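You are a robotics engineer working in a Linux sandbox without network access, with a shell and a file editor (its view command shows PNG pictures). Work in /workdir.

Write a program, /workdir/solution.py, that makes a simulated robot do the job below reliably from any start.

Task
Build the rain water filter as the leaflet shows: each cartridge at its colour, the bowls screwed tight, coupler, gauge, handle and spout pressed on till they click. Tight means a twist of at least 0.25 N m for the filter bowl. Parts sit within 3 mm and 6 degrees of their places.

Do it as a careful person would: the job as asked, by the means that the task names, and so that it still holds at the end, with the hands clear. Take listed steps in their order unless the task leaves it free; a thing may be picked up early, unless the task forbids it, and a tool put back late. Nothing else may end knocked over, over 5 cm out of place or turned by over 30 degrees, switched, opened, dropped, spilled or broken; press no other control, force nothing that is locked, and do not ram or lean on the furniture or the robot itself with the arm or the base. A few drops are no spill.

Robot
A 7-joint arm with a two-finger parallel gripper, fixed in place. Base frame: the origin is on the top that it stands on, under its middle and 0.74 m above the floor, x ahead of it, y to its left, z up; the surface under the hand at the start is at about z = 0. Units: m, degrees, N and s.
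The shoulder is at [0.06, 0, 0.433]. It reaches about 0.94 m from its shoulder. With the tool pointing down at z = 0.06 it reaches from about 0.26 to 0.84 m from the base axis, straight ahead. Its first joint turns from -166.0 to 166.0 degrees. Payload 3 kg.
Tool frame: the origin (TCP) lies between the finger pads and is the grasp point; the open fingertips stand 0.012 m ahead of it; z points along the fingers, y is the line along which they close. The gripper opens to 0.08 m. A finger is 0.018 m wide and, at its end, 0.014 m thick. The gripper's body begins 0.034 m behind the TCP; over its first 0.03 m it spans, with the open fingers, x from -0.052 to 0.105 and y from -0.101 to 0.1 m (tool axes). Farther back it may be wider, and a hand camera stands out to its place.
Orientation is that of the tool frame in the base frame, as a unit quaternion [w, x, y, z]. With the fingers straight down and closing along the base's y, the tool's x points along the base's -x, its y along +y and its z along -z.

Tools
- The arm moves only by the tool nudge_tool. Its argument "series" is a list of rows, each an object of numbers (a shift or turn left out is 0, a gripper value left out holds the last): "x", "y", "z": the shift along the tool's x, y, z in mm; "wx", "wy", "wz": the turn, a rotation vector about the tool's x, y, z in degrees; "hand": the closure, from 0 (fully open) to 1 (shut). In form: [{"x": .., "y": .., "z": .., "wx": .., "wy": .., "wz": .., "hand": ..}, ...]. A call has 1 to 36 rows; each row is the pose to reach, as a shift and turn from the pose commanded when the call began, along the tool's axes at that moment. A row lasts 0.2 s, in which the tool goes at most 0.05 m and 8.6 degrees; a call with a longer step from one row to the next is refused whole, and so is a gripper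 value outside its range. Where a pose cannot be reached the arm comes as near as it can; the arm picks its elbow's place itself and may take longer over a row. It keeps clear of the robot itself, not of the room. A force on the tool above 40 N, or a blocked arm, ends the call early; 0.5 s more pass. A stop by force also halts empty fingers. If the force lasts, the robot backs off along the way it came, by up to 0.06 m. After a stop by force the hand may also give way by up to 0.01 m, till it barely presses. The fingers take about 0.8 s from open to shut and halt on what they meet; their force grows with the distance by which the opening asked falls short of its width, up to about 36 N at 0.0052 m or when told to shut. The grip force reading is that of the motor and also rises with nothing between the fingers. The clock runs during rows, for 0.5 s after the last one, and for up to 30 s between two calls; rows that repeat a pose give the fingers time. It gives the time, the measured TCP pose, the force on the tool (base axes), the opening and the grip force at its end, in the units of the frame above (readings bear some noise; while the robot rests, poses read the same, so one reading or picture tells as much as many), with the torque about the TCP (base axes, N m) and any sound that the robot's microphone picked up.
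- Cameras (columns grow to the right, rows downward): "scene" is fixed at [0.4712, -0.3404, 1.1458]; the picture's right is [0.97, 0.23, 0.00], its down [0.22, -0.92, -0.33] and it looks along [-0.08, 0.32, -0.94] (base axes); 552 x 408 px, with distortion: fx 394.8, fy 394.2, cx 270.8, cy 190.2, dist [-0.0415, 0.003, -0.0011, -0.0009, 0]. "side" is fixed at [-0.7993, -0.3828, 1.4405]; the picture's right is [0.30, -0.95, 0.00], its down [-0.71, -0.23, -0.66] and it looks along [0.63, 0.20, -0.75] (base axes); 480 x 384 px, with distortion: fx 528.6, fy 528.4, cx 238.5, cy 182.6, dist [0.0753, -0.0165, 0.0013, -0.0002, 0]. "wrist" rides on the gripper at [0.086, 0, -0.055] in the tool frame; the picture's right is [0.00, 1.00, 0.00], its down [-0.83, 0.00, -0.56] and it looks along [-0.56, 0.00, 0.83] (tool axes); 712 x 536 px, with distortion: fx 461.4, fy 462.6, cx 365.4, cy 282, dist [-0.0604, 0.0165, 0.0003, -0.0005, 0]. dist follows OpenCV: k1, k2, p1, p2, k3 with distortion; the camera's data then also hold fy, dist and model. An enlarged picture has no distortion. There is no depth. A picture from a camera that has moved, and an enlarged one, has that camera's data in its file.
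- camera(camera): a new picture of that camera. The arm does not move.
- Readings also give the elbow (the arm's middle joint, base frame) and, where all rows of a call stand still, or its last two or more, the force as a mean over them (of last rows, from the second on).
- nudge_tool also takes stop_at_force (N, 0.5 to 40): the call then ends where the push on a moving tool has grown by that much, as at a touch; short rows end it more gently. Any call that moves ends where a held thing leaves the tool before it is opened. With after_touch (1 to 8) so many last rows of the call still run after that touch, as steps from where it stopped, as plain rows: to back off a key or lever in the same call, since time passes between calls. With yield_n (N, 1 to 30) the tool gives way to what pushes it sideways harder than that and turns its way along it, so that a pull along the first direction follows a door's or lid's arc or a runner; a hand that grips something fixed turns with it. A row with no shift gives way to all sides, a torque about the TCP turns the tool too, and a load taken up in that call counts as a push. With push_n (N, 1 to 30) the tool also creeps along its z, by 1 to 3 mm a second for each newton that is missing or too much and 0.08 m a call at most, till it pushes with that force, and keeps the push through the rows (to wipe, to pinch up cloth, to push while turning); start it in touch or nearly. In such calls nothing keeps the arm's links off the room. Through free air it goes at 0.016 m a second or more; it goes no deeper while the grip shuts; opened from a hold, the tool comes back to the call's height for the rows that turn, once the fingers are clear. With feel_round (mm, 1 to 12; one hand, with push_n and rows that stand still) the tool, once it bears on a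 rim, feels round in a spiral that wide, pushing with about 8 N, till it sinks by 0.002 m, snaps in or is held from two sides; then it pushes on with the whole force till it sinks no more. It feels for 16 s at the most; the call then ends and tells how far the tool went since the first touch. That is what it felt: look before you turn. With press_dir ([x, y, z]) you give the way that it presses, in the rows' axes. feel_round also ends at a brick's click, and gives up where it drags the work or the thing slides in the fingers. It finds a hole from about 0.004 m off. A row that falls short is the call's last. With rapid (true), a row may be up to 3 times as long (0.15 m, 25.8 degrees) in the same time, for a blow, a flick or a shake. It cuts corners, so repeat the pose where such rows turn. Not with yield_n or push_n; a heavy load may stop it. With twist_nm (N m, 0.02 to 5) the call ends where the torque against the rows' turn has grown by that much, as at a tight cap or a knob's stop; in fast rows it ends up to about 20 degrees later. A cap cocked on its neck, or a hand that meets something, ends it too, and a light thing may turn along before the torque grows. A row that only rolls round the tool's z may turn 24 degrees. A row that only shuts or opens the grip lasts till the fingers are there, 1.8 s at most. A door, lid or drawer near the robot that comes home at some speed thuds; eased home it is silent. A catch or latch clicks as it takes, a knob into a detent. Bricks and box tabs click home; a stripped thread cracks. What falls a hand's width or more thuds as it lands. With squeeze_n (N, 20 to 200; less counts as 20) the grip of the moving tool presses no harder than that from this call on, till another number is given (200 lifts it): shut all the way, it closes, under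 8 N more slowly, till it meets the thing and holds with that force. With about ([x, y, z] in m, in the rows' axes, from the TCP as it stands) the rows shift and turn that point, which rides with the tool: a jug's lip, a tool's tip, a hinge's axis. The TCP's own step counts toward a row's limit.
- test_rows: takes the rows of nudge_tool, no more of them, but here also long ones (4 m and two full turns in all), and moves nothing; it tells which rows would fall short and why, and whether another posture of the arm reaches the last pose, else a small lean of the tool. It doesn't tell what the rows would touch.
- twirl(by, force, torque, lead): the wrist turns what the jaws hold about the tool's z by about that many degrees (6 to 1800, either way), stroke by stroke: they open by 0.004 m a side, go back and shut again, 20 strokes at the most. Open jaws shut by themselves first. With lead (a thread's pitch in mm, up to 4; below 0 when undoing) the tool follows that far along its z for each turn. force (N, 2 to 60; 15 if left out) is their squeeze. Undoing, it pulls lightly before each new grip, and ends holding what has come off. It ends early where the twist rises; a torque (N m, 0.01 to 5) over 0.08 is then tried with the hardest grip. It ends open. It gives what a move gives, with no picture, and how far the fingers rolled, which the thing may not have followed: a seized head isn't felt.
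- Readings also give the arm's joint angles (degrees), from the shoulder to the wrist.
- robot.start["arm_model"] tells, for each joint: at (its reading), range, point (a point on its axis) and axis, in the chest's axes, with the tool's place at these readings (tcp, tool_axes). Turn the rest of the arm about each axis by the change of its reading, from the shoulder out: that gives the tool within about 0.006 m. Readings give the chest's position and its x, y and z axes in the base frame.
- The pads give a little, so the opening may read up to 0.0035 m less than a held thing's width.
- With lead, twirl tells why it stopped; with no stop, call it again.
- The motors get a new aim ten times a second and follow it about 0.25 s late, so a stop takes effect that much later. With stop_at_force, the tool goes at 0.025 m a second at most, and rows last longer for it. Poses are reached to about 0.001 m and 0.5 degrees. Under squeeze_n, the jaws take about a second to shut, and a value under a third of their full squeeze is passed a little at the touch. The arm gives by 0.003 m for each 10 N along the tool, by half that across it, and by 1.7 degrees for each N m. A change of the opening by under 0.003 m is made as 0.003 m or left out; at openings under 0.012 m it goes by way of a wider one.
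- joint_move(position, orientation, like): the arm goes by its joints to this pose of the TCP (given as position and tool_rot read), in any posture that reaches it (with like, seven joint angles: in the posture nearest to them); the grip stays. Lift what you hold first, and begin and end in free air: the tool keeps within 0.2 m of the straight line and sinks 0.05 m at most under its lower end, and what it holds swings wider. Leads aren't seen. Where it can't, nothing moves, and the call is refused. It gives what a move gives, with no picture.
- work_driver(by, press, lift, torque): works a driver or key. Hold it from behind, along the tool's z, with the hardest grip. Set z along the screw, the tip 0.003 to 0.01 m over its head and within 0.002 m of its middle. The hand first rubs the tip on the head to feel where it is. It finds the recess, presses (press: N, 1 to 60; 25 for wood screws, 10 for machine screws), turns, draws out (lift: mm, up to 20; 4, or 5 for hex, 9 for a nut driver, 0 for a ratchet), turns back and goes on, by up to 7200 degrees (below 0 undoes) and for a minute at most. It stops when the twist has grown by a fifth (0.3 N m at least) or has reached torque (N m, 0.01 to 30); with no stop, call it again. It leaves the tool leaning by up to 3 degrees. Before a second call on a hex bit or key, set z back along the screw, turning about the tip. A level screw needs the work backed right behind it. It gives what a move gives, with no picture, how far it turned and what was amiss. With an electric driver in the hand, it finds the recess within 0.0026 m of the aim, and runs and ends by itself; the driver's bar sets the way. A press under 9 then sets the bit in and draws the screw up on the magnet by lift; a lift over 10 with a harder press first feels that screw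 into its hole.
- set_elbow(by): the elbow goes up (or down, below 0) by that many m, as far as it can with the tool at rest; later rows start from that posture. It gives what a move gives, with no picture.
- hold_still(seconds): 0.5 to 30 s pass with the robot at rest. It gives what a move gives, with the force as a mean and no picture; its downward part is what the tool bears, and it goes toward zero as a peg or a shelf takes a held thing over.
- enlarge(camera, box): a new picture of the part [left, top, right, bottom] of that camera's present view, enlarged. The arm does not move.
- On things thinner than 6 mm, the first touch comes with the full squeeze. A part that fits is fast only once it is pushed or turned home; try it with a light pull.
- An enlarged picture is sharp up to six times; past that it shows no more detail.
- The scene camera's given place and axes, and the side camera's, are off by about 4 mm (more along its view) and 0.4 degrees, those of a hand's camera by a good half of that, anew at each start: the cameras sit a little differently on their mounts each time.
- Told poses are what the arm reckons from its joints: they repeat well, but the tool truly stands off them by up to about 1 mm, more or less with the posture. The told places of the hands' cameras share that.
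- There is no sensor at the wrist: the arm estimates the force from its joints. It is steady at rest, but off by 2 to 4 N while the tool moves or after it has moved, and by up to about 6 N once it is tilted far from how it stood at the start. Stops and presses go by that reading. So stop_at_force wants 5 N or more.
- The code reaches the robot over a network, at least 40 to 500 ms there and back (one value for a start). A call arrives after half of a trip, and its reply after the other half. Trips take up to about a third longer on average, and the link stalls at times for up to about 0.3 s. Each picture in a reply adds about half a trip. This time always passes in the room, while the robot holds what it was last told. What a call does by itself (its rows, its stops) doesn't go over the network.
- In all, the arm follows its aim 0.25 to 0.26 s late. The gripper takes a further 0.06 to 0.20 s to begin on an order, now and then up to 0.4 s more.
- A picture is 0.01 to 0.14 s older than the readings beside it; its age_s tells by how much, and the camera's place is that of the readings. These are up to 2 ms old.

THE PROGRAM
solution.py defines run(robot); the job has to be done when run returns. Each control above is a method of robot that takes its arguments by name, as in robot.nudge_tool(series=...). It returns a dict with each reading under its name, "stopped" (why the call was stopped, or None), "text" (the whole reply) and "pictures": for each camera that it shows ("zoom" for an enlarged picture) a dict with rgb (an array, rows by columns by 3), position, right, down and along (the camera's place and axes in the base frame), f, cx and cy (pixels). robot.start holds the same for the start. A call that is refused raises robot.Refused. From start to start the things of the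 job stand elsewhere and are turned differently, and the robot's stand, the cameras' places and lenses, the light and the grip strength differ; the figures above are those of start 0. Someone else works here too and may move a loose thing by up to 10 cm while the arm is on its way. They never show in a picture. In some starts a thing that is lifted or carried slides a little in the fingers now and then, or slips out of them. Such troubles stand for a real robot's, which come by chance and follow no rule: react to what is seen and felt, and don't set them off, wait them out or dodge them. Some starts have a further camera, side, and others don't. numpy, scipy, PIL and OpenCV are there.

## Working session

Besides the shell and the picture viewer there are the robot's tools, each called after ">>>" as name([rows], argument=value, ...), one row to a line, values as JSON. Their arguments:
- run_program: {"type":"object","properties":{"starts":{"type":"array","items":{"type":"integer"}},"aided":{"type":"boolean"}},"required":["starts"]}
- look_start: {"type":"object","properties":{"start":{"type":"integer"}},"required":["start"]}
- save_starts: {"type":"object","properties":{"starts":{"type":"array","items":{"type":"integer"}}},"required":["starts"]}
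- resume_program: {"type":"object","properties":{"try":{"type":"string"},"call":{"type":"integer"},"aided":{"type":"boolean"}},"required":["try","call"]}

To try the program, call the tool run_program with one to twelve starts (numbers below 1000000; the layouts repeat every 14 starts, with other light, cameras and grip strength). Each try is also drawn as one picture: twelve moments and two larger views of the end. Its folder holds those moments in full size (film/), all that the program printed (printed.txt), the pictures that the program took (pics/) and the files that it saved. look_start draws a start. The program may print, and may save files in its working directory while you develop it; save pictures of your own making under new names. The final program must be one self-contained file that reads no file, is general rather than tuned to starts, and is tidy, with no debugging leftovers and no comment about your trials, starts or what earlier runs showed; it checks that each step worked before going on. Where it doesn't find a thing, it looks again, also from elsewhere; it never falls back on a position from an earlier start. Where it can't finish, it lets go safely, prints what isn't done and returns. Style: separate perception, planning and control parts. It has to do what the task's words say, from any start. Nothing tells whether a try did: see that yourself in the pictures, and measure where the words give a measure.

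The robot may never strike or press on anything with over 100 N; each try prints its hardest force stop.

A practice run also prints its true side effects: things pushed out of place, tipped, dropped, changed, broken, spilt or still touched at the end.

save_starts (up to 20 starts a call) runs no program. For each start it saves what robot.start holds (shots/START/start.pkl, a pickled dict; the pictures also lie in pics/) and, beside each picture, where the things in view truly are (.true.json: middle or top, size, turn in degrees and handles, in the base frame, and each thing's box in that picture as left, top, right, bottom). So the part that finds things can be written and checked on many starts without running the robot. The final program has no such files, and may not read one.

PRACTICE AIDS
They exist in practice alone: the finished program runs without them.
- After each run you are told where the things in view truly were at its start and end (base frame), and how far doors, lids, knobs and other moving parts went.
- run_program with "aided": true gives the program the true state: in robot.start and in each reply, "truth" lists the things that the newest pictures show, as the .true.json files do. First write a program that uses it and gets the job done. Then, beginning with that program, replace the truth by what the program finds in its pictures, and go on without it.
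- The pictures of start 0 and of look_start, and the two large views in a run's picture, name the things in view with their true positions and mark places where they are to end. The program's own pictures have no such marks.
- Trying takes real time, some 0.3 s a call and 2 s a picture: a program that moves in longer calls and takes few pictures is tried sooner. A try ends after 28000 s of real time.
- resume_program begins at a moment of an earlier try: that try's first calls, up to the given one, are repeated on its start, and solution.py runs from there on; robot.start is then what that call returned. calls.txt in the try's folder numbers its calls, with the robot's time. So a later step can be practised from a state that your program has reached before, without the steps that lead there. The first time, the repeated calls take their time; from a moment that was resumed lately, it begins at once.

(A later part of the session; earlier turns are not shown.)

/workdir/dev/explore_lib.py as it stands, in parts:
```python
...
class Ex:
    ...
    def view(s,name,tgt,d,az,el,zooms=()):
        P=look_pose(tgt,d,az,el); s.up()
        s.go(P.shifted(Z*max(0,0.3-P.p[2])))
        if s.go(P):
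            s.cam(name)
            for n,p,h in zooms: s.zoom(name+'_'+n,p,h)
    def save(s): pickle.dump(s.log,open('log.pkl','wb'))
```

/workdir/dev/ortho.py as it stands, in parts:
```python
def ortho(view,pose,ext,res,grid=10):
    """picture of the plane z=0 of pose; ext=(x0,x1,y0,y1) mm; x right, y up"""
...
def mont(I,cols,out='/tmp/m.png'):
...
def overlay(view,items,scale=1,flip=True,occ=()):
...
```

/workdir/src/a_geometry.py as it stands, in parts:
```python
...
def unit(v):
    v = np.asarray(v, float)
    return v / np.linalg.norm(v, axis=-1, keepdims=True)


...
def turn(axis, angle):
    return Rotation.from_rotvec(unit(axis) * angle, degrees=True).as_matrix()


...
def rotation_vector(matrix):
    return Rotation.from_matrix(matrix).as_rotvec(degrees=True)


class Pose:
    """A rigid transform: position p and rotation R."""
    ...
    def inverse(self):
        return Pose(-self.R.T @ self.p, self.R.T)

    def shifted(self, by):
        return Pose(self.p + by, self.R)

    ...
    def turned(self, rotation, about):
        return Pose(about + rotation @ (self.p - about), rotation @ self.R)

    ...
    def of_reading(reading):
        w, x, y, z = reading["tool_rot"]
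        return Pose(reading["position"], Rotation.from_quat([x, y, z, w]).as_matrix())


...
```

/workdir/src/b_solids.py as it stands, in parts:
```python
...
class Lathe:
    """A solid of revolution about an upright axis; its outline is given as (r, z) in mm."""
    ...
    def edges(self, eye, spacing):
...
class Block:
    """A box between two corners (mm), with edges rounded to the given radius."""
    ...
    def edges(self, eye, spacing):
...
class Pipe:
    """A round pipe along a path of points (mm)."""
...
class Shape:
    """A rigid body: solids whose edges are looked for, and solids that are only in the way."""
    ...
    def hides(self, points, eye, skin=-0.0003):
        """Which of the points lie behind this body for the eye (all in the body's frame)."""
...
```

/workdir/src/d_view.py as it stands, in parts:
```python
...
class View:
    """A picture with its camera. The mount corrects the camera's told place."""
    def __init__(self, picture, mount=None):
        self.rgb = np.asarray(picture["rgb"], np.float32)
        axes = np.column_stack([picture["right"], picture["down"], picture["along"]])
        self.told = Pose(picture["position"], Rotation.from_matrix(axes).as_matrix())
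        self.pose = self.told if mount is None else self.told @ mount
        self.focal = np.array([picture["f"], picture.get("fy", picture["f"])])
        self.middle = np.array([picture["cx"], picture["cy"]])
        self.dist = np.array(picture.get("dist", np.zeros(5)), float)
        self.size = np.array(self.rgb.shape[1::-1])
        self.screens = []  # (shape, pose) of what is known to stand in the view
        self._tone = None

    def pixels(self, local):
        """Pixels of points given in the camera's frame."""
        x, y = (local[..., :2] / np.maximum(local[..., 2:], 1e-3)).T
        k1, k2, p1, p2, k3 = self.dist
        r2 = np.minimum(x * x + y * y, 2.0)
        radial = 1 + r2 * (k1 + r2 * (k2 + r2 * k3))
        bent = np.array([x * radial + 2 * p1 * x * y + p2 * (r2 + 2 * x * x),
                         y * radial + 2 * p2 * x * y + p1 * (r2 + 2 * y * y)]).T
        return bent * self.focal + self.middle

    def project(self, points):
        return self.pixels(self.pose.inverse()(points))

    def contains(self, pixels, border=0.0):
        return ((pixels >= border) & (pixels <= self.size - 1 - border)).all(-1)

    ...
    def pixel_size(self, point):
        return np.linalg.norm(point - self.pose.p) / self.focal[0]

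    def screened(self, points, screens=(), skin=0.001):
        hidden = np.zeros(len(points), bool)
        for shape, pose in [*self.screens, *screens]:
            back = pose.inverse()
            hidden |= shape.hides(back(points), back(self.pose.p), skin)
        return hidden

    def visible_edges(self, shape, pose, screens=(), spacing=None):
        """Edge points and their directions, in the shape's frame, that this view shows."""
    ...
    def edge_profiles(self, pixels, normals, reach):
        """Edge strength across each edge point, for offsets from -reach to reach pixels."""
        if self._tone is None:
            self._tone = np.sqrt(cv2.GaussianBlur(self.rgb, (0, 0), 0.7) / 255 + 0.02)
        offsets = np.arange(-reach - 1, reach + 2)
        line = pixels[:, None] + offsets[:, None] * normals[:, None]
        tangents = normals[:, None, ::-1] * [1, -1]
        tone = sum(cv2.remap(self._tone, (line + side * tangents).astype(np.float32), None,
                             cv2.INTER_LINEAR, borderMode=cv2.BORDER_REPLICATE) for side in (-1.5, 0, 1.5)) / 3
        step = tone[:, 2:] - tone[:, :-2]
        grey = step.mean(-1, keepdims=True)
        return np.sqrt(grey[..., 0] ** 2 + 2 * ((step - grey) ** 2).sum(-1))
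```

View /tmp/m.png

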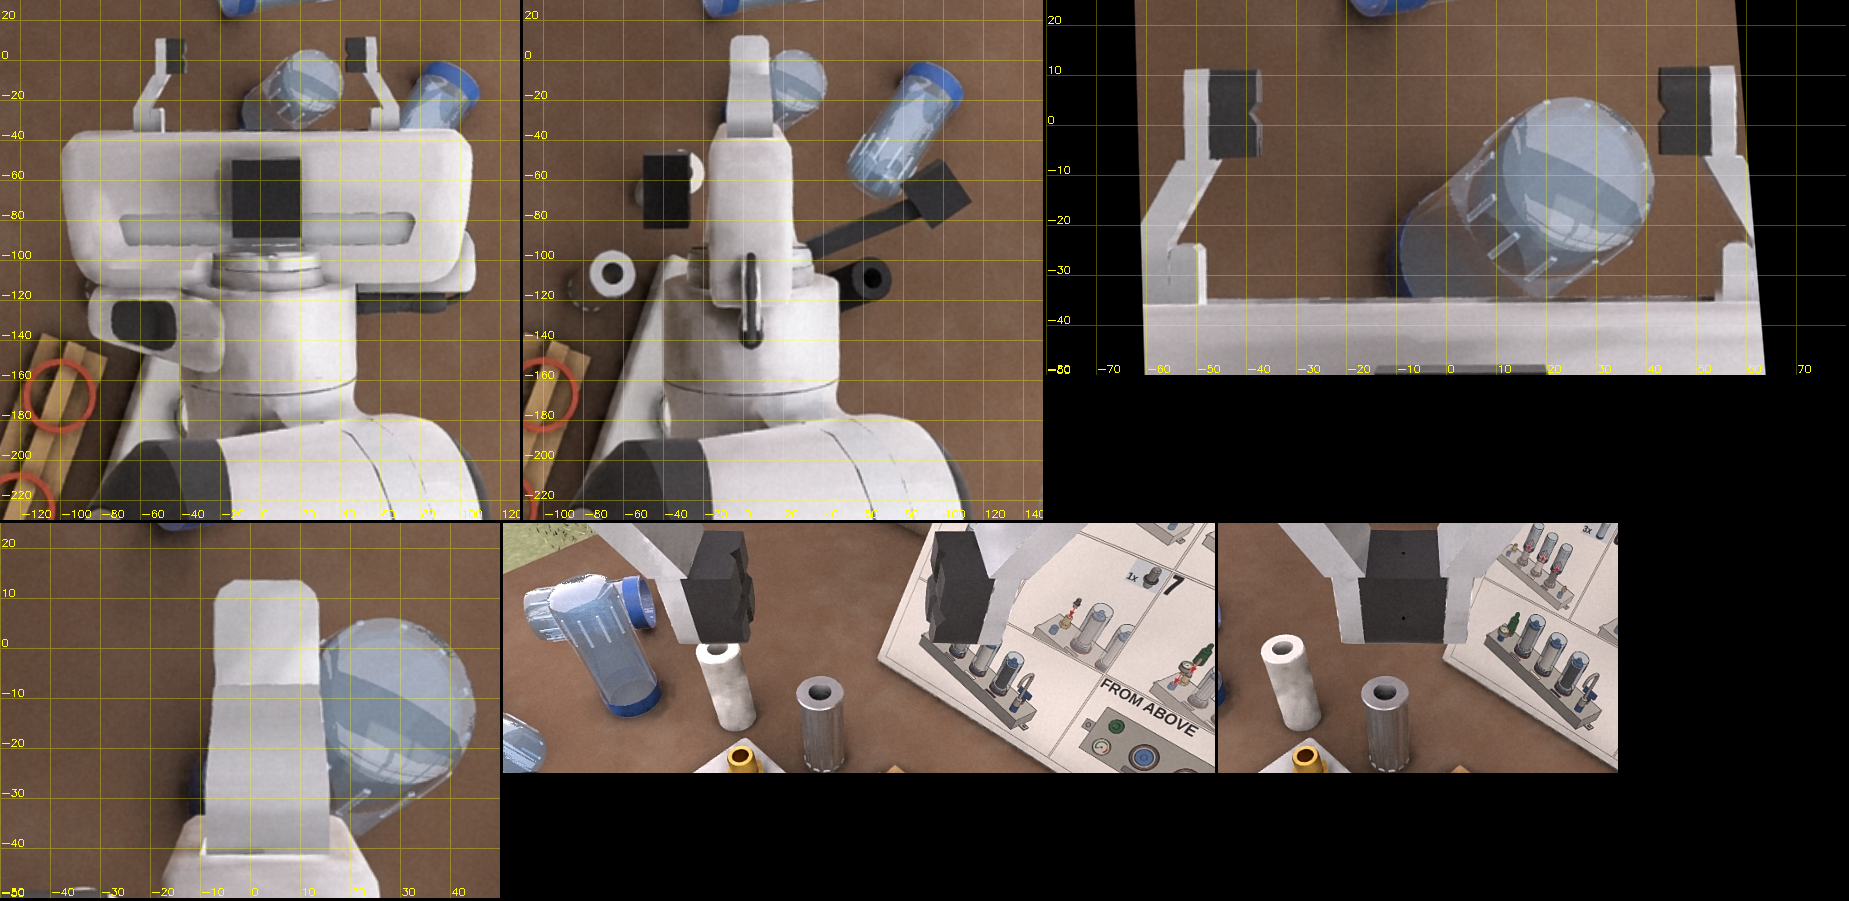

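```bash
cd /workdir && cat > src/c_kit.py <<'E'


# ======================================================================================
# The kit and the hand, as shapes (mm)
# ======================================================================================

def cylinder(radius, bottom, top, at=(0, 0, 0)):
    return Lathe([(0, bottom), (radius, bottom), (radius, top), (0, top)], at)


def tube(inner, outer, bottom, top, at=(0, 0, 0), plain=()):
    return Lathe([(inner, bottom), (outer, bottom), (outer, top), (inner, top)], at, plain)


# The manifold's x runs to its inlet, its y to the side with the colour labels.
DECK, BOSS_TOP, SPIGOT_TOP = 0.038, 0.056, 0.0745
BOSS_X = (0.095, 0.0, -0.095)
INLET, GAUGE_PORT = (0.180, -0.030, 0.070), (0.180, 0.028, 0.056)
TAP_STEM, SPOUT_PORT = (-0.168, -0.030, 0.064), (-0.180, 0.028, 0.062)
LABEL_Y = 0.0435
THREAD_PITCH = 3.0


def at_mm(place):
    return (1000 * place[0], 1000 * place[1], 0)


BODY = Block((-220, -55, 0), (220, 55, 38), 4)
BOSSES = [Lathe([(0, 38), (24, 38), (24, 54), (22.8, 56), (7.5, 56), (7.5, 71), (5.8, 74.5), (0, 74.5)],
                at_mm((x, 0)), plain=(1, 2)) for x in BOSS_X]
LABELS = [Block((1000 * x - 22, 37, 37.9), (1000 * x + 22, 50, 38.1)) for x in BOSS_X]
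INLET_PIPE = Lathe([(6.6, 48), (10.5, 48), (10.5, 67), (9.2, 70), (6.6, 70)], at_mm(INLET), plain=(0, 2))
GAUGE_SOCKET = tube(5.4, 11, 38, 56, at_mm(GAUGE_PORT), plain=(0,))
SPOUT_SOCKET = tube(6.3, 12, 38, 62, at_mm(SPOUT_PORT), plain=(0,))
BLADE = Block((-172.5, -32.5, 50), (-163.5, -27.5, 64), 0.7)
NUTS = [cylinder(15, 38, 48, at_mm(INLET)), cylinder(11, 38, 52, at_mm(TAP_STEM))]
TABS = Block((-242, -11, 0), (242, 11, 7))
MANIFOLD = Shape(*BOSSES, *LABELS, INLET_PIPE, GAUGE_SOCKET, SPOUT_SOCKET, BLADE, unseen=[BODY, TABS, *NUTS])

# A part's origin is the middle of its foot, its z its axis as it is built in.
SEAL = Shape(tube(25.3, 30, 0, 4.4))
CARTRIDGE = Shape(tube(8.7, 19, 0, 90))
PLUG = Shape(Lathe([(0, 0), (6, 0), (7.5, 2), (7.5, 9.5), (17.5, 9.5), (17.5, 12.5), (7, 14), (7, 27), (6, 28),
                    (0, 28)], plain=(2, 3)))
STRAINER = Shape(Lathe([(0, 0), (4.5, 0), (6, 2), (6, 9), (10, 9), (10, 11), (6.2, 11), (6.2, 25.5), (4, 28),
                        (0, 28)], plain=(2,)))
BOWL = Shape(tube(24.6, 29.2, 0, 14, plain=(3,)),
             Lathe([(24.6, 14), (28, 14), (28, 125), (22, 130), (0, 130), (0, 126), (24.6, 124)], plain=(0, 1, 2, 3, 6)))
COUPLER = Shape(Lathe([(11, 0), (16, 0), (16, 19), (15, 21), (15, 46), (7.2, 50), (6.2, 57), (7.4, 57), (6.2, 65),
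                       (7.4, 65), (5.8, 73), (0, 73), (0, 40), (11, 40)], plain=(0, 2, 3, 6, 8, 13)))
GAUGE = Shape(Lathe([(0, 0), (5, 0), (5, 16), (9, 16), (9, 22), (20, 22), (20, 38), (18, 38), (0, 38)]))
HANDLE = Shape(Block((-23, -4.5, 16), (23, 4.5, 32), 2), Block((-9.5, -8, 0), (9.5, 8, 16.5), 0.7))
NECK = [(0, 0, 44), (0, 0, 120), (2.4, 0, 131.5), (8.8, 0, 141.2), (18.5, 0, 147.7), (30, 0, 150),
        (41.5, 0, 147.7), (51.2, 0, 141.2), (57.7, 0, 131.5), (60, 0, 120), (60, 0, 114)]
SPOUT = Shape(Lathe([(0, 0), (6, 0), (6, 18), (11, 18), (11, 40), (4.8, 44), (0, 44)]), Pipe(NECK, 4.8))

# The furniture of the job: the block of fittings, the seals' rack and the leaflet.
HOLDER_TOP, HOLDER_PITCH = 0.025, 0.062
HOLDER = Shape(Block((-94, -94, 0), (94, 94, 25)))
RACK_TOP = 0.016
RACK = Shape(Block((-140, -30, 0), (140, 30, 6)), Block((-140, -8, 6), (140, 8, 16)))

JAW_RANGE, FINGER_TIP, PAD_HEEL = 0.08, 0.012, -0.006


def fingers(gap):
    """The two fingers at an opening, in the tool's frame."""
    half, solids = 500 * gap, []
    for side in (-1, 1):
        for width, inner, outer, back, front in ((9, 0, 15, -6, 12), (11, 8, 19, -14, -6), (12, 10, 25, -34, -14)):
            near, far = sorted((side * (half + inner), side * (half + outer)))
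            solids.append(Block((-width, near, back), (width, far, front)))
    return Shape(*solids)
E
cat > src/e_fit.py <<'E'


class Fit:
    """A fitted pose, the share of its edges that the pictures bear out, and its covariance."""

    def __init__(self, pose, support, covariance=None):
        self.pose, self.support, self.covariance = pose, support, covariance


class EdgeFitter:
    """Moves a shape till its edges lie on those of some views.

    The spread is the doubt of the first guess: three shifts along, and three turns about,
    the axes of a frame (by default the base's axes at the shape's origin). Zero holds one fast.
    """

    FAINT = 0.02  # edge strength that counts half

    def __init__(self, views, shape, guess, spread, frame=None, screens=()):
        self.views, self.shape, self.guess, self.screens = views, shape, guess, screens
        self.frame = frame or Pose(guess.p)
        self.spread = np.array(spread, float) * np.repeat([1, np.pi / 180], 3)
        self.free = self.spread > 0

    def pose_at(self, offset):
        rotation = Rotation.from_rotvec(self.frame.R @ offset[3:]).as_matrix()
        return self.guess.turned(rotation, self.frame.p).shifted(self.frame.R @ offset[:3])

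    def _edges(self, view, pose, spacing=None):
        """Edge points in space, their pixels, and their normals in the picture."""
        points, tangents = view.visible_edges(self.shape, pose, self.screens, spacing)
        points, tangents = pose(points), tangents @ pose.R.T
        pixels = view.project(points)
        along = view.project(points + 1e-4 * tangents) - pixels
        keep = np.linalg.norm(along, axis=1) > 0.15e-4 / view.pixel_size(pose.p)
        return points[keep], pixels[keep], unit(along[keep])[:, ::-1] * [1, -1]

    def search(self, tries=1500):
        """The offset, within the spread, at which the most edges are met: a shrinking random search."""
        random = np.random.default_rng(0)
        best, width = np.zeros(6), 1.6 * self.spread
        for blur in (0.0012, 0.0008, 0.0005):
            pose = self.pose_at(best)
            steps = np.vstack([np.zeros(6), random.uniform(-1.3, 1.3, (tries, 6)) * width])
            turns = Rotation.from_rotvec(steps[:, 3:] @ self.frame.R.T).as_matrix()
            pivot = self.frame(best[:3])
            score = np.zeros(len(steps))
            for view in self.views:
                points, _, normals = self._edges(view, pose)
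                if len(points) < 8:
                    continue
                some = random.permutation(len(points))[:250]
                moved = (np.einsum("hij,nj->hni", turns, points[some] - pivot) + pivot
                         + (steps[:, :3] @ self.frame.R.T)[:, None])
                strength = view.edge_strength(view.project(moved), normals[some], blur / view.pixel_size(pose.p))
                score += (strength / (strength + self.FAINT)).mean(1) / len(self.views)
            score -= 0.006 * (((best + steps)[:, self.free] / self.spread[self.free]) ** 2).sum(1)
            best, width = best + steps[score.argmax()], width * 0.33
        return best

    def _measure(self, view, offset, window):
        """Jacobian, distance to the nearest edge and its strength, for each edge point (metres)."""
        pose = self.pose_at(offset)
        points, pixels, normals = self._edges(view, pose)
        if len(points) == 0:
            return np.zeros((0, 6)), np.zeros(0), np.zeros(0), window
        scale = view.pixel_size(pose(self.shape.centre))
        sigma = max(window / scale, 0.8)
        reach = int(2.5 * sigma) + 2
        profile = view.edge_profiles(pixels, normals, reach)
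        middle = profile[:, 1:-1]
        peak = (middle >= profile[:, :-2]) & (middle > profile[:, 2:])
        merit = peak * middle / (middle + 3 * self.FAINT) * np.exp(-0.5 * (np.arange(1 - reach, reach) / sigma) ** 2)
        rows, pick = np.arange(len(points)), merit.argmax(1) + 1
        before, top, after = (profile[rows, pick + k] for k in (-1, 0, 1))
        miss = pick - reach + np.clip(0.5 * (after - before) / np.maximum(2 * top - before - after, 1e-6), -0.5, 0.5)
        slope = np.column_stack([((view.project(points + 1e-4 * way) - pixels) * normals).sum(1) / 1e-4
                                 for way in np.eye(3)])
        jacobian = np.hstack([slope @ self.frame.R, np.cross(points - self.frame(offset[:3]), slope) @ self.frame.R])
        strength = (merit.max(1) > 0) * top ** 2 / (top ** 2 + self.FAINT ** 2)
        return jacobian * scale, miss * scale, strength, sigma * scale

    def refine(self, offset, windows=(0.0008, 0.0005, 0.0003, 0.0002)):
        offset = np.array(offset, float)
        prior = np.diag(1 / self.spread[self.free] ** 2)
        support, information = 0.0, prior
        for window in windows:
            measured = [self._measure(view, offset, window) for view in self.views]
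            count = sum(len(miss) for _, miss, _, _ in measured)
            if count < 12:
                return Fit(self.pose_at(offset), 0.0)
            step = np.zeros(self.free.sum())
            for _ in range(4):
                information, pull, support = prior.copy(), -prior @ offset[self.free], 0.0
                for jacobian, miss, strength, sigma in measured:
                    jacobian = jacobian[:, self.free]
                    trust = strength * np.exp(-0.5 * ((miss - jacobian @ step) / sigma) ** 2)
                    support += trust.sum() / count
                    weight = trust * min(1.0, 60 / max(len(miss), 1)) / (0.6 * sigma) ** 2
                    information += jacobian.T @ (jacobian * weight[:, None])
                    pull += jacobian.T @ (miss * weight)
                step = np.linalg.solve(information, pull)
            offset[self.free] += step
        covariance = np.zeros((6, 6))
        covariance[np.ix_(self.free, self.free)] = np.linalg.inv(information)
        return Fit(self.pose_at(offset), support, covariance)

    def run(self, tries=1500):
        """The better of a fit from the guess and one from a search about it."""
        fits = [self.refine(np.zeros(6))] + ([self.refine(self.search(tries))] if tries else [])
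        return max(fits, key=lambda fit: fit.support)
E
python3 - <<'E'
s=open('/workdir/src/d_view.py').read()
s=s.replace("        self._tone = None\n","        self.tone = np.sqrt(cv2.GaussianBlur(self.rgb, (0, 0), 0.7) / 255 + 0.02)\n        self._gradients = {}\n")
s=s.replace("""        if self._tone is None:
            self._tone = np.sqrt(cv2.GaussianBlur(self.rgb, (0, 0), 0.7) / 255 + 0.02)
""","").replace("self._tone","self.tone")
s+='''
    def edge_strength(self, pixels, normals, blur):
        """Strength of edges with the given normals within about blur pixels of the pixels (h, n, 2)."""
        blur = max(round(blur * 2) / 2, 0.5)
        if blur not in self._gradients:
            dx, dy = (cv2.Sobel(self.tone, cv2.CV_32F, *order) / 4 for order in ((1, 0), (0, 1)))
            dx, dy = (1.4 * d - 0.85 * d.mean(-1, keepdims=True) for d in (dx, dy))
            tensor = np.dstack([(dx * dx - dy * dy).sum(-1), 2 * (dx * dy).sum(-1)])
            tensor /= np.sqrt(np.linalg.norm(tensor, axis=-1, keepdims=True)) + 0.01
            self._gradients[blur] = cv2.GaussianBlur(tensor, (0, 0), blur) * np.sqrt(max(blur, 1))
        tensor = cv2.remap(self._gradients[blur], pixels.astype(np.float32), None, cv2.INTER_LINEAR)
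        nx, ny = normals.T
        return np.maximum(tensor[..., 0] * (nx * nx - ny * ny) + tensor[..., 1] * 2 * nx * ny, 0)
'''
s=s.replace("""        x, y = (local[..., :2] / np.maximum(local[..., 2:], 1e-3)).T
""","""        flat = local[..., :2] / np.maximum(local[..., 2:], 1e-3)
        if not self.dist.any():
            return flat * self.focal + self.middle
        x, y = flat.T
""")
open('/workdir/src/d_view.py','w').write(s)
E
cat > dev/lib.py <<'E'
import pickle,glob,time,json,sys
for _f in sorted(glob.glob('/workdir/src/*.py'))+['/workdir/dev/ortho.py']: exec(compile(open(_f).read(),_f,'exec'))
np.set_printoptions(suppress=True,linewidth=200,precision=4)
E
cat > dev/t3.py <<'E'
exec(open('dev/lib.py').read())
L=pickle.load(open('runs/005_start4/log.pkl','rb')); V={n:View(p) for n,p,r in L}
for n,p,r in L: V[n].screens=[(fingers(0.08),Pose.of_reading(r))]
M=Pose([0.383,0.053,0.0],turn(Z,45))@Pose([0.014,0.0175,0])
I=[]
for n in 'ABCDE':
    t=time.time(); f=EdgeFitter([V[n]],MANIFOLD,M,[.003]*3+[.5]*3).run()
    d=M.inverse()@f.pose
    print(n,round(f.support,2),d.p*1000,rotation_vector(d.R),np.sqrt(np.diag(f.covariance))*1000,time.time()-t)
    I.append(overlay(V[n],[(MANIFOLD,f.pose)],1.3)[150:650])
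mont([I[0],I[2],I[3],I[4]],2)
E
python3 dev/t3.py
```

```text
A 0.66 [-0.0639  0.6395  0.2295] [ 0.165   0.1034 -0.0316] [0.1326 0.1191 0.2025 2.5005 2.5114 0.6996] 0.3971071243286133
B 0.67 [0.8051 0.7088 0.7825] [ 0.3206 -0.0091  0.3304] [0.2681 0.1963 0.1657 1.9306 1.824  1.8746] 0.3785889148712158
C 0.65 [-1.2212  3.769   0.5511] [ 0.2459  0.0208 -0.0436] [0.1151 0.197  0.3695 2.3996 2.1361 1.0189] 0.3748044967651367
D 0.61 [0.0743 0.6918 0.3759] [ 0.2845 -0.027   0.0233] [0.1476 0.1833 0.2707 2.8376 2.7747 0.8669] 0.3485381603240967
E 0.55 [-2.1748 -1.7159  1.6729] [-0.0501 -0.3576  0.1962] [0.1412 0.2696 0.2208 2.7732 2.4737 0.9771] 0.43491601943969727
```

View /tmp/m.png

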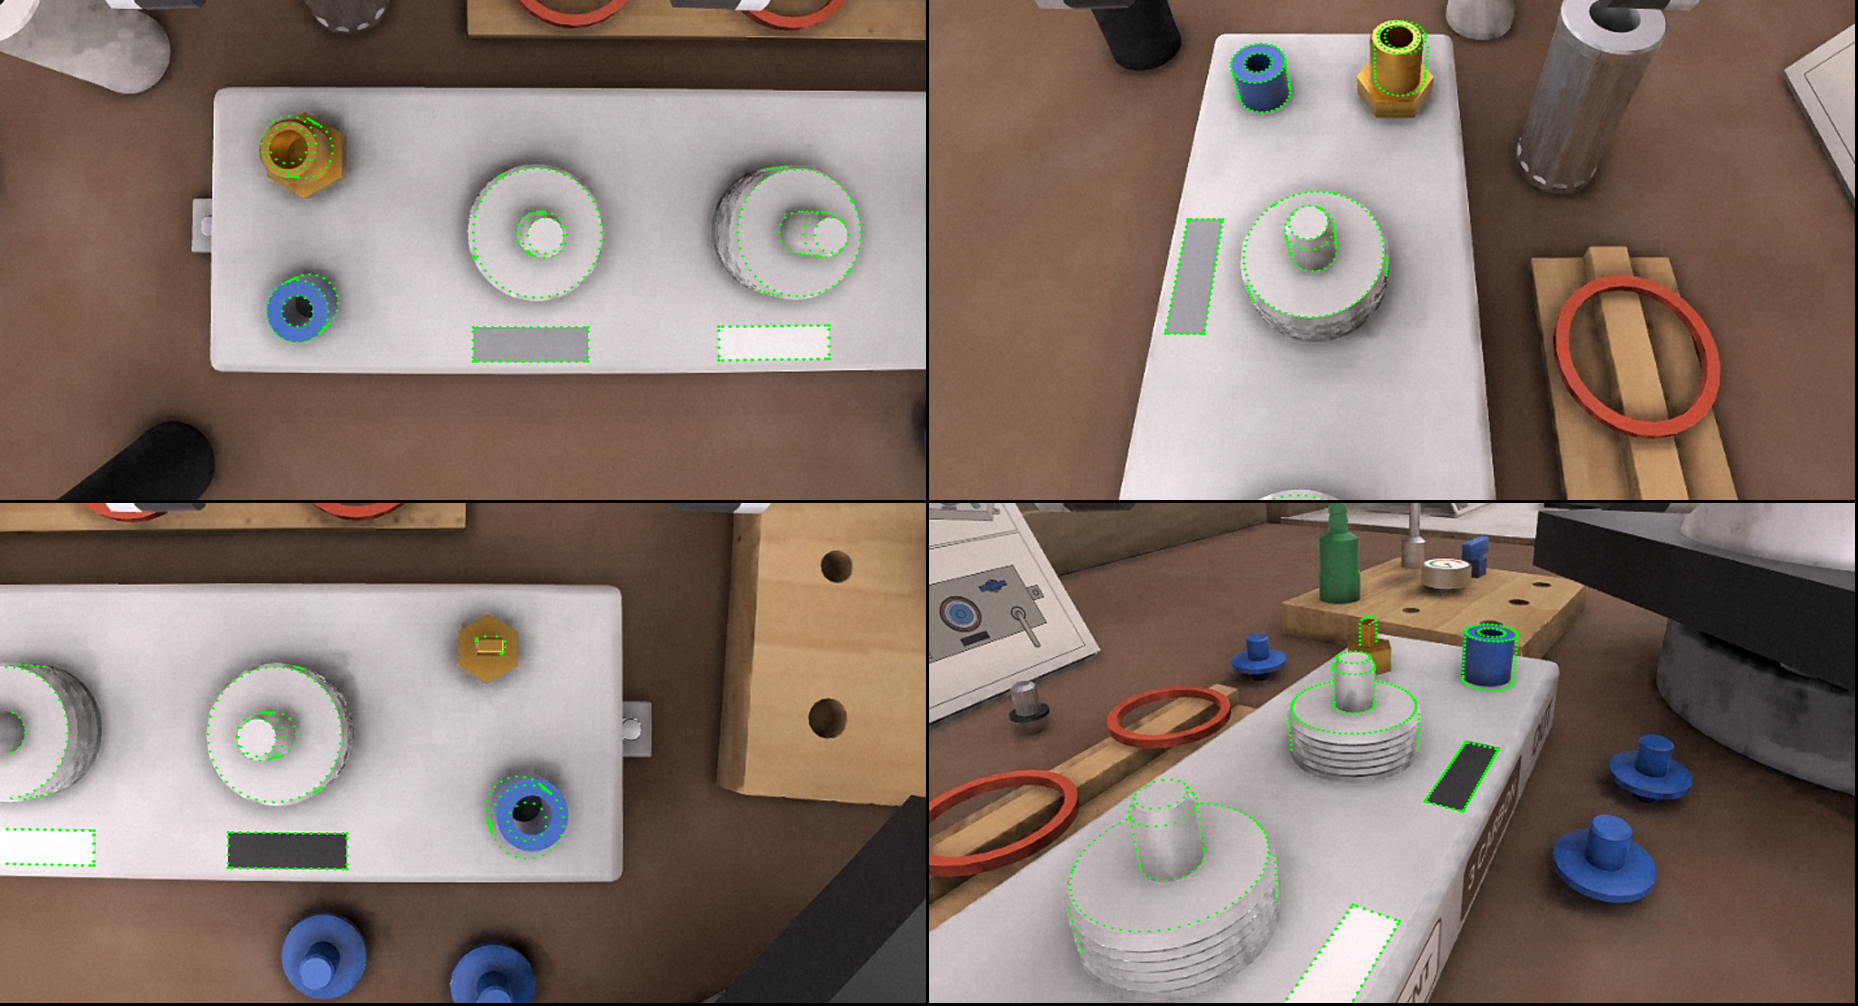

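```bash
cd /workdir && cat > dev/bundle.py <<'E'
def bundle(groups,builder,p0,pose,psig=2.0,pose_sig=(.003,.003,0,0,0,1),view_sig=(.0004,.03),mount=None,mount_sig=(.002,.25),windows=(.001,.0007,.0005,.0003,.0002,.00015,.00015),verbose=True):
    """groups: lists of views sharing one camera pose. Fits shape params (mm), object pose, per-group camera offset, mount."""
    names=list(p0); x=np.array([p0[k] for k in names],float); n=len(x); G=len(groups)
    op=np.zeros(6); mo=np.zeros(6) if mount is None else np.concatenate([mount.p,np.radians(rotation_vector(mount.R))]); mo0=mo.copy(); vo=np.zeros((G,6))
    P6=lambda v:Pose(v[:3],Rotation.from_rotvec(v[3:]).as_matrix())
    sig=np.concatenate([np.full(n,psig),np.maximum(np.array(pose_sig)*np.repeat([1,np.pi/180],3),1e-7),np.repeat([mount_sig[0],np.radians(mount_sig[1])],3),np.tile(np.repeat([view_sig[0],np.radians(view_sig[1])],3),G)])
    x0=x.copy()
    for w in windows:
        sh=builder(**dict(zip(names,x))); shs=[builder(**dict(zip(names,x+1e-5*np.eye(n)[k]))) for k in range(n)]
        T=Pose(pose.p+op[:3],P6(op).R@pose.R)
        H=np.diag(1/sig**2); b=-np.concatenate([x-x0,op,mo-mo0,vo.ravel()])/sig**2; sup=[]
        for gi,g in enumerate(groups):
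          for v in g:
            v.pose=v.told@P6(mo)@P6(vo[gi]); eye=T.inverse()(v.pose.p); sc=v.pixel_size(T(sh.centre)); sp=max(4*sc,0.00071)*1.00137
            pts,tan=sh.edges(eye,sp); W=T(pts); px=v.project(W)
            al=v.project(W+1e-4*tan@T.R.T)-px
            k=v.contains(px,6)&(np.linalg.norm(al,axis=1)>0.15e-4/sc); k[k]=~(sh.hides(pts[k],eye)|v.screened(W[k]))
            if k.sum()<5: continue
            W,px=W[k],px[k]; nr=unit(al[k])[:,::-1]*[1,-1]
            s=max(w/sc,0.8); R=int(2.5*s)+2; pr=v.edge_profiles(px,nr,R); m=pr[:,1:-1]
            me=((m>=pr[:,:-2])&(m>pr[:,2:]))*m/(m+.06)*np.exp(-.5*(np.arange(1-R,R)/s)**2); ro=np.arange(len(W)); pk=me.argmax(1)+1
            a,t,c=(pr[ro,pk+j] for j in(-1,0,1)); miss=pk-R+np.clip(.5*(c-a)/np.maximum(2*t-a-c,1e-6),-.5,.5)
            g3=np.column_stack([((v.project(W+1e-4*e)-px)*nr).sum(1)/1e-4 for e in np.eye(3)])
            J=np.zeros((len(W),len(sig)))
            for j,s2 in enumerate(shs):
                p2=s2.edges(eye,sp)[0]
                if len(p2)==len(pts): J[:,j]=(((p2-pts)[k]@T.R.T)*g3).sum(1)/1e-5
            J[:,n:n+3]=g3; J[:,n+3:n+6]=np.cross(W-T.p,g3)
            Jc=-np.hstack([g3@v.pose.R,np.cross(W-v.pose.p,g3)@v.pose.R]); J[:,n+6:n+12]=Jc; J[:,n+12+6*gi:n+18+6*gi]=Jc
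            tr=(me.max(1)>0)*t**2/(t**2+.02**2)*np.exp(-.5*(miss/s/1.3)**2); sup.append(tr.mean()); wt=tr/(2*s)**2
            H+=J.T@(J*wt[:,None]); b+=J.T@(miss*wt)
        d=np.linalg.solve(H,b); x+=d[:n]; op+=d[n:n+6]; mo+=d[n+6:n+12]; vo+=d[n+12:].reshape(G,6)
    sd=np.sqrt(np.diag(np.linalg.inv(H)))
    if verbose:
        print(' '.join(f'{k}={a:.2f}({e:.2f})' for k,a,e in zip(names,x,sd)))
        print(' support',np.round(np.mean(sup),2),'mount',mo[:3]*1000,np.degrees(mo[3:]),'view rms',vo[:,:3].std(0)*1000,np.degrees(vo[:,3:].std(0)),'pose',T.p,rotation_vector(T.R))
    return builder(**dict(zip(names,x))),Pose(pose.p+op[:3],P6(op).R@pose.R),P6(mo)
def groups_of(logs,keys=None):
    G={}
    for li,f in enumerate(logs):
        for n,p,r in pickle.load(open(f,'rb')):
            if keys and not any(n.startswith(k) for k in keys): continue
            v=View(p); v.name=n; v.screens=[(fingers(r['finger_gap']),Pose.of_reading(r))]; G.setdefault((li,n.split('_')[0]),[]).append(v)
    return list(G.values())
E
sed -i "s#\['/workdir/dev/ortho.py'\]#['/workdir/dev/ortho.py','/workdir/dev/bundle.py']#" dev/lib.py
sed -i "s/        if s.go(P):\$/        if s.go(P):\n            s.r=s.robot.hold_still(seconds=0.5)/" dev/explore_lib.py
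cat src/a_geometry.py dev/explore_lib.py > solution.py; cat >> solution.py <<'E'
def run(robot):
    e=Ex(robot)
    M=Pose([0.383,0.053,0.0],turn(Z,45))@Pose([0.014,0.0175,0])
    zi=[('in',M([0.18,0,0.055]),0.05)]; zo=[('out',M([-0.175,0,0.055]),0.05)]
    e.view('a',M([0,0,0.05]),0.36,-45,88,zi+zo)
    e.view('b',M([0,0,0.05]),0.36,-45,50,zi+zo)
    e.view('c',M([0,0,0.05]),0.36,135,55,zi+zo)
    e.view('d',M([0.05,0,0.05]),0.36,-135,45,zi+zo)
    e.view('e',M([-0.05,0,0.05]),0.36,60,55,zi+zo)
    e.view('f',M([-0.15,0,0.05]),0.22,135,50,zo)
    e.view('g',M([0.15,0,0.05]),0.22,135,70,zi)
    B=[0.157,-0.234,0.05]
    zb=[('coupler',[0.245,-0.241,0.062],0.045),('gauge',[0.157,-0.234,0.035],0.03),('handle',[0.11,-0.274,0.041],0.03),('spout',[0.13,-0.34,0.095],0.085)]
    e.view('h',B,0.38,120,35,zb); e.view('i',B,0.38,-170,40,zb); e.view('j',B,0.38,-60,70,zb)
    zs=[('strainer',[0.451,-0.133,0.014],0.02),('plug',[0.322,-0.165,0.014],0.02),('seal',[0.378,-0.09,0.018],0.035)]
    e.view('k',[0.39,-0.13,0.02],0.25,-45,85,zs); e.view('l',[0.39,-0.13,0.02],0.28,40,18,zs);  e.view('m',[0.39,-0.13,0.02],0.28,-80,45,zs)
    zc=[('bowl',[0.657,0.328,0.065],0.08),('carbon',[0.479,0.328,0.045],0.055),('lying',[0.586,0.452,0.03],0.08)]
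    e.view('n',[0.57,0.36,0.05],0.36,30,60,zc); e.view('o',[0.57,0.36,0.05],0.36,-40,35,zc); e.view('p',[0.57,0.36,0.05],0.36,100,45,zc)
    e.view('q',[0.62,-0.2,0.1],0.5,-45,75); e.view('r',[0.62,-0.2,0.1],0.55,0,45); e.view('s',[0.62,-0.2,0.1],0.55,-100,45)
    e.save()
E
```

```text
(no output)
```

>>> run_program(starts=[4])

```text
start 4: the program ran to its end; ended at 138 s after 119 calls; force stops 0; side effects: none; picture: runs/007_start4/film.png
truly, at the start (base frame, m): bowl seal middle [0.512, 0.045, 0.018], turned -135.0 degrees; mesh cartridge middle [0.575, 0.121, 0.045], turned -112.0 degrees; cartridge plug middle [0.322, -0.165, 0.014], turned 64.0 degrees; bowl seal middle [0.445, -0.023, 0.018], turned -135.0 degrees; sediment cartridge middle [0.628, 0.212, 0.045], turned -161.0 degrees; cartridge plug middle [0.239, 0.068, 0.014], turned -138.0 degrees; bowl seal middle [0.378, -0.09, 0.018], turned -135.0 degrees; carbon cartridge middle [0.479, 0.328, 0.045], turned 58.0 degrees; cartridge plug middle [0.181, 0.027, 0.014], turned 85.0 degrees; inlet strainer middle [0.451, -0.133, 0.014], turned 86.0 degrees; filter bowl middle [0.586, 0.452, 0.029], turned -118.0 degrees; filter bowl middle [0.657, 0.328, 0.065], turned -110.0 degrees; filter bowl middle [0.771, 0.4, 0.029], turned 101.0 degrees; hose coupler middle [0.245, -0.241, 0.062], turned -140.0 degrees; pressure gauge middle [0.157, -0.234, 0.028], turned -140.0 degrees; tap handle middle [0.11, -0.274, 0.041], turned -140.0 degrees
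truly, at the end (base frame, m): bowl seal middle [0.512, 0.045, 0.018], turned -135.0 degrees; mesh cartridge middle [0.575, 0.121, 0.045], turned -112.0 degrees; cartridge plug middle [0.322, -0.165, 0.014], turned 64.0 degrees; bowl seal middle [0.445, -0.023, 0.018], turned -135.0 degrees; sediment cartridge middle [0.628, 0.212, 0.045], turned -161.0 degrees; cartridge plug middle [0.239, 0.068, 0.014], turned -138.0 degrees; bowl seal middle [0.378, -0.09, 0.018], turned -135.0 degrees; carbon cartridge middle [0.479, 0.328, 0.045], turned 58.0 degrees; cartridge plug middle [0.181, 0.027, 0.014], turned 85.0 degrees; inlet strainer middle [0.451, -0.133, 0.014], turned 86.0 degrees; filter bowl middle [0.586, 0.452, 0.029], turned -118.0 degrees; filter bowl middle [0.657, 0.328, 0.065], turned -110.0 degrees; filter bowl middle [0.771, 0.4, 0.029], turned 101.0 degrees; hose coupler middle [0.245, -0.241, 0.062], turned -140.0 degrees; pressure gauge middle [0.157, -0.234, 0.028], turned -140.0 degrees; tap handle middle [0.11, -0.274, 0.041], turned -140.0 degrees
no ik [ 0.28534042 -0.06370898  0.3       ]
no ik [ 0.28534042 -0.06370898  0.29223771]
refused it found no way there; nothing moved
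refused it found no way there; nothing moved
```

```bash
cd /workdir && cat > dev/t3.py <<'E'
exec(open('dev/lib.py').read())
logs=['runs/005_start4/log.pkl','runs/007_start4/log.pkl']
G=groups_of(logs,list('ABCDEabcdefg'))
def man(bx,bt,br,sr,st,str_,ix,iy,it,ir,ih,io,gx,gy,gt,gr,gh,ox,oy,ot,orr,oh,tx,ty,tt,tl,tw,lw,l0,l1,deck):
    B=[Lathe([(0,38),(24,38),(24,54),(br,bt),(sr,bt),(sr,71),(str_,st),(0,st)],(x,0,0),plain=(1,2)) for x in(bx,0,-bx)]
    Ls=[Block((x-lw,l0,deck-.1),(x+lw,l1,deck+.1)) for x in (bx,0,-bx)]
    return Shape(*B,*Ls,Lathe([(ih,48),(io,48),(io,67),(ir,it),(ih,it)],(ix,iy,0),plain=(0,2)),tube(gh,gr,deck,gt,(gx,gy,0),plain=(0,)),tube(oh,orr,deck,ot,(ox,oy,0),plain=(0,)),
       Block((tx-tl,ty-tw,50),(tx+tl,ty+tw,tt),0.7),unseen=[Block((-220,-55,0),(220,55,37.5),4),*NUTS])
p=dict(bx=95,bt=56,br=22.8,sr=7.5,st=74.5,str_=5.8,ix=180,iy=-29.5,it=70,ir=9.2,ih=6.6,io=10.5,gx=180,gy=28,gt=56,gr=11,gh=5.4,ox=-181.5,oy=27.5,ot=62,orr=12,oh=6.3,tx=-168.5,ty=-29.5,tt=64,tl=4.5,tw=2.5,lw=22,l0=37,l1=50,deck=38)
M=Pose([0.383,0.053,0.0],turn(Z,45))@Pose([0.014,0.0175,0])
sh,M,mo=bundle(G,man,p,M,windows=(.003,.002,.0015,.001,.0007,.0005,.0003,.0002,.00015))
pickle.dump((M.p,M.R,mo.p,mo.R),open('/tmp/cal4.pkl','wb'))
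E
time python3 dev/t3.py
```

```text
bx=95.09(0.08) bt=57.42(0.05) br=23.01(0.02) sr=7.40(0.02) st=75.43(0.06) str_=5.81(0.02) ix=180.81(0.14) iy=-28.34(0.04) it=70.54(0.06) ir=9.26(0.03) ih=6.55(0.03) io=10.65(0.02) gx=180.08(0.14) gy=27.94(0.04) gt=57.43(0.06) gr=10.95(0.02) gh=5.48(0.02) ox=-182.08(0.14) oy=25.97(0.04) ot=61.55(0.06) orr=11.94(0.01) oh=6.49(0.02) tx=-168.00(0.13) ty=-30.00(0.05) tt=63.59(0.10) tl=4.42(0.04) tw=2.48(0.04) lw=22.07(0.03) l0=37.01(0.04) l1=50.08(0.05) deck=39.56(0.06)
 support 0.67 mount [-1.8013 -0.2358 -0.8776] [ 0.0511 -0.1218 -0.0537] view rms [0.4461 0.2127 0.7303] [0.0211 0.0194 0.0521] pose [0.3786 0.0744 0.    ] [-0.     0.    44.995]
real	0m44.976s
user	1m13.961s
sys	0m0.608s
```

```bash
cd /workdir && cat > dev/t3.py <<'E'
exec(open('dev/lib.py').read())
logs=['runs/005_start4/log.pkl','runs/007_start4/log.pkl']
a=pickle.load(open('/tmp/cal4.pkl','rb')); M=Pose(a[0],a[1]); mo=Pose(a[2],a[3])
ALL=groups_of(logs)
def sel(k): return [[v for v in g if v.name.endswith(k)] for g in ALL if any(v.name.endswith(k) for v in g)]
I=[]
def do(k,b,p,pose,ps=(.002,.002,.002,0,0,0),show=(0,1),**kw):
    print(k); G=sel(k)
    sh,T,_=bundle(G,b,p,pose,pose_sig=ps,mount=mo,mount_sig=(1e-6,1e-4),view_sig=(.0006,.03),psig=1.0,**kw)
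    for i in show: I.append(overlay(G[i][0],[(sh,T)],0.42))
do('inlet',lambda ih,io,ir,it,z1,z0:Shape(Lathe([(ih,z0),(io,z0),(io,z1),(ir,it),(ih,it)],plain=(0,))),dict(ih=6.5,io=10.6,ir=9.2,it=71,z1=68,z0=49),M@Pose([.180,-.028,0]),ps=(.002,.002,0,0,0,0))
print(M([.18,-.028,0]))
do('plug',lambda sr,z0,z1,z2,kr,z3,tr,R:Shape(Lathe([(0,0),(6,0),(sr,2),(sr,z0),(R,z0),(R,z1),(kr,z2),(kr,z3),(tr,28),(0,28)],plain=(2,3))),dict(sr=7.5,z0=9.5,z1=12.5,z2=14,kr=7,z3=27,tr=6,R=17.5),Pose([.322,-.165,0]),show=(3,4))
do('strainer',lambda br,sr,z0,z1,kr,z3,tr,R,top:Shape(Lathe([(0,0),(br,0),(sr,2),(sr,z0),(R,z0),(R,z1),(kr,z1),(kr,z3),(tr,top),(0,top)],plain=(2,3))),dict(br=4.5,sr=6,z0=9,z1=11,kr=6.2,z3=25.5,tr=4,R=10,top=28),Pose([.451,-.133,0]),show=(1,2))
do('seal',lambda a,b,h:Shape(tube(a,b,0,h)),dict(a=25.3,b=30,h=4.4),Pose([.378,-.09,.016]))
do('carbon',lambda a,b,h:Shape(tube(a,b,0,h)),dict(a=8.7,b=19,h=90),Pose([.479,.328,0]))
do('gauge',lambda nr,z1,R,ri:Shape(Lathe([(0,16),(nr,16),(nr,z1),(R,z1),(R,38),(ri,38),(0,38)])),dict(nr=9,z1=22,R=20,ri=18),Pose([.157,-.234,.009]))
do('coupler',lambda r0,r1,z1,r2,z2,r3,rt,h:Shape(Lathe([(0,0),(r0,0),(r0,19),(r1,21),(r1,z1),(r2,z2),(6.2,57),(r3,57),(6.2,65),(r3,65),(rt,h),(0,h)],plain=(2,3,6,8))),dict(r0=16,r1=15,z1=46,r2=7.2,z2=50,r3=7.4,rt=5.8,h=73),Pose([.245,-.241,.025]))
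do('handle',lambda l,w,z,h,a,b:Shape(Block((-l,-w,z),(l,w,h),2),Block((-a,-b,0),(a,b,z+.5),.7)),dict(l=23,w=4.5,z=16,h=32,a=9.5,b=8),Pose([.11,-.274,.025],turn(Z,-140)),ps=(.002,.002,.002,0,0,1))
def sp(cr,z1,z2,pr,zc,R,W,ze,nr):
    a=np.radians(np.linspace(0,90,5)); path=[(0,0,z2)]+[(R-R*np.cos(t),0,zc+R*np.sin(t)) for t in a]+[(W-R+R*np.sin(t),0,zc+R*np.cos(t)) for t in a]
    return Shape(Lathe([(0,18),(cr,18),(cr,z1),(pr,z2),(0,z2)]),Pipe(path,pr),cylinder(nr,ze,zc,(W,0,0)))
do('spout',sp,dict(cr=11,z1=40,z2=44,pr=4.8,zc=125,R=26,W=60,ze=114,nr=5.5),Pose([.1495,-.3215,.007],turn(Z,-140)),ps=(.002,.002,0.0005,2,2,3),windows=(.003,.002,.0015,.001,.0007,.0005,.0003,.0002),show=(1,3,4,5))
do('bowl',lambda ri,R,h,rb,z,rt,H:Shape(tube(ri,R,0,h,plain=(3,)),Lathe([(ri,h),(rb,h),(rb,z),(rt,H),(0,H),(0,126),(ri,124)],plain=(0,1,2,3,6))),dict(ri=24.6,R=29.2,h=14,rb=28,z=125,rt=22,H=130),Pose([.657,.328,0]),show=(1,2,3,4))
mont(I,6)
E
time python3 dev/t3.py
```

```text
inlet
ih=6.51(0.03) io=10.54(0.03) ir=9.40(0.04) it=71.07(0.40) z1=67.78(0.41) z0=49.14(0.43)
 support 0.81 mount [-1.8013 -0.2358 -0.8776] [ 0.0511 -0.1218 -0.0537] view rms [0.3201 0.1946 0.224 ] [0.0039 0.0028 0.0004] pose [ 0.5256  0.1822 -0.    ] [-0.      0.     44.9893]
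[ 0.5257  0.1818 -0.    ]
plug
sr=7.77(0.27) z0=9.93(0.06) z1=12.96(0.05) z2=14.01(0.07) kr=7.01(0.02) z3=26.97(0.05) tr=6.00(0.03) R=17.46(0.03)
 support 0.72 mount [-1.8013 -0.2358 -0.8776] [ 0.0511 -0.1218 -0.0537] view rms [0.2225 0.0807 0.0757] [0.0007 0.0035 0.0032] pose [ 0.3218 -0.1646 -0.0005] [0. 0. 0.]
strainer
br=4.96(0.10) sr=5.96(0.06) z0=9.84(0.11) z1=11.85(0.11) kr=6.16(0.02) z3=25.85(0.12) tr=3.91(0.04) R=9.79(0.03) top=27.84(0.12)
 support 0.81 mount [-1.8013 -0.2358 -0.8776] [ 0.0511 -0.1218 -0.0537] view rms [0.16   0.2012 0.0723] [0.0026 0.0019 0.0003] pose [ 0.4509 -0.1327 -0.0005] [ 0.  0. -0.]
seal
a=25.09(0.04) b=29.68(0.05) h=4.47(0.03)
 support 0.8 mount [-1.8013 -0.2358 -0.8776] [ 0.0511 -0.1218 -0.0537] view rms [0.1623 0.1849 0.0634] [0.0087 0.0083 0.0137] pose [ 0.378  -0.0898  0.0155] [-0.  0.  0.]
carbon
a=9.09(0.03) b=18.58(0.03) h=89.48(0.16)
 support 0.68 mount [-1.8013 -0.2358 -0.8776] [ 0.0511 -0.1218 -0.0537] view rms [0.0955 0.31   0.9949] [0.0007 0.0058 0.0089] pose [0.4793 0.3276 0.0002] [-0.  0.  0.]
gauge
nr=9.13(0.07) z1=22.86(0.04) R=19.96(0.03) ri=17.73(0.03)
 support 0.78 mount [-1.8013 -0.2358 -0.8776] [ 0.0511 -0.1218 -0.0537] view rms [0.1047 0.2058 0.299 ] [0.0077 0.0027 0.0027] pose [ 0.1573 -0.2342  0.0089] [-0.  0.  0.]
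coupler
r0=15.87(0.02) r1=14.69(0.02) z1=46.69(0.03) r2=7.45(0.03) z2=50.70(0.05) r3=7.44(0.02) rt=5.78(0.02) h=72.55(0.04)
 support 0.76 mount [-1.8013 -0.2358 -0.8776] [ 0.0511 -0.1218 -0.0537] view rms [0.501  0.3523 0.2018] [0.0107 0.0147 0.0131] pose [ 0.2445 -0.242   0.0254] [-0.  0. -0.]
handle
l=22.74(0.04) w=4.27(0.02) z=16.27(0.06) h=31.59(0.07) a=9.87(0.04) b=7.93(0.03)
 support 0.79 mount [-1.8013 -0.2358 -0.8776] [ 0.0511 -0.1218 -0.0537] view rms [0.1054 0.2524 0.3931] [0.0031 0.0062 0.005 ] pose [ 0.1102 -0.2742  0.0249] [  -0.       -0.     -139.9306]
spout
cr=10.96(0.04) z1=41.83(0.13) z2=46.00(0.16) pr=4.76(0.02) zc=125.18(0.22) R=27.67(0.21) W=58.33(0.15) ze=116.85(0.21) nr=4.79(0.08)
 support 0.71 mount [-1.8013 -0.2358 -0.8776] [ 0.0511 -0.1218 -0.0537] view rms [0.2927 0.1188 0.4158] [0.0051 0.0063 0.004 ] pose [ 0.15   -0.3212  0.0072] [   2.8536    0.9501 -140.0326]Traceback (most recent call last):
  File "/workdir/dev/t3.py", line 23, in <module>
    do('spout',sp,dict(cr=11,z1=40,z2=44,pr=4.8,zc=125,R=26,W=60,ze=114,nr=5.5),Pose([.1495,-.3215,.007],turn(Z,-140)),ps=(.002,.002,0.0005,2,2,3),windows=(.003,.002,.0015,.001,.0007,.0005,.0003,.0002),show=(1,3,4,5))
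    ~~^^^^^^^^^^^^^^^^^^^^^^^^^^^^^^^^^^^^^^^^^^^^^^^^^^^^^^^^^^^^^^^^^^^^^^^^^^^^^^^^^^^^^^^^^^^^^^^^^^^^^^^^^^^^^^^^^^^^^^^^^^^^^^^^^^^^^^^^^^^^^^^^^^^^^^^^^^^^^^^^^^^^^^^^^^^^^^^^^^^^^^^^^^^^^^^^^^^^^^^^^^^^^^^^^^^
  File "/workdir/dev/t3.py", line 10, in do
    for i in show: I.append(overlay(G[i][0],[(sh,T)],0.42))
                                    ~^^^
IndexError: list index out of range

real	0m4.306s
user	0m5.379s
sys	0m0.940s
```

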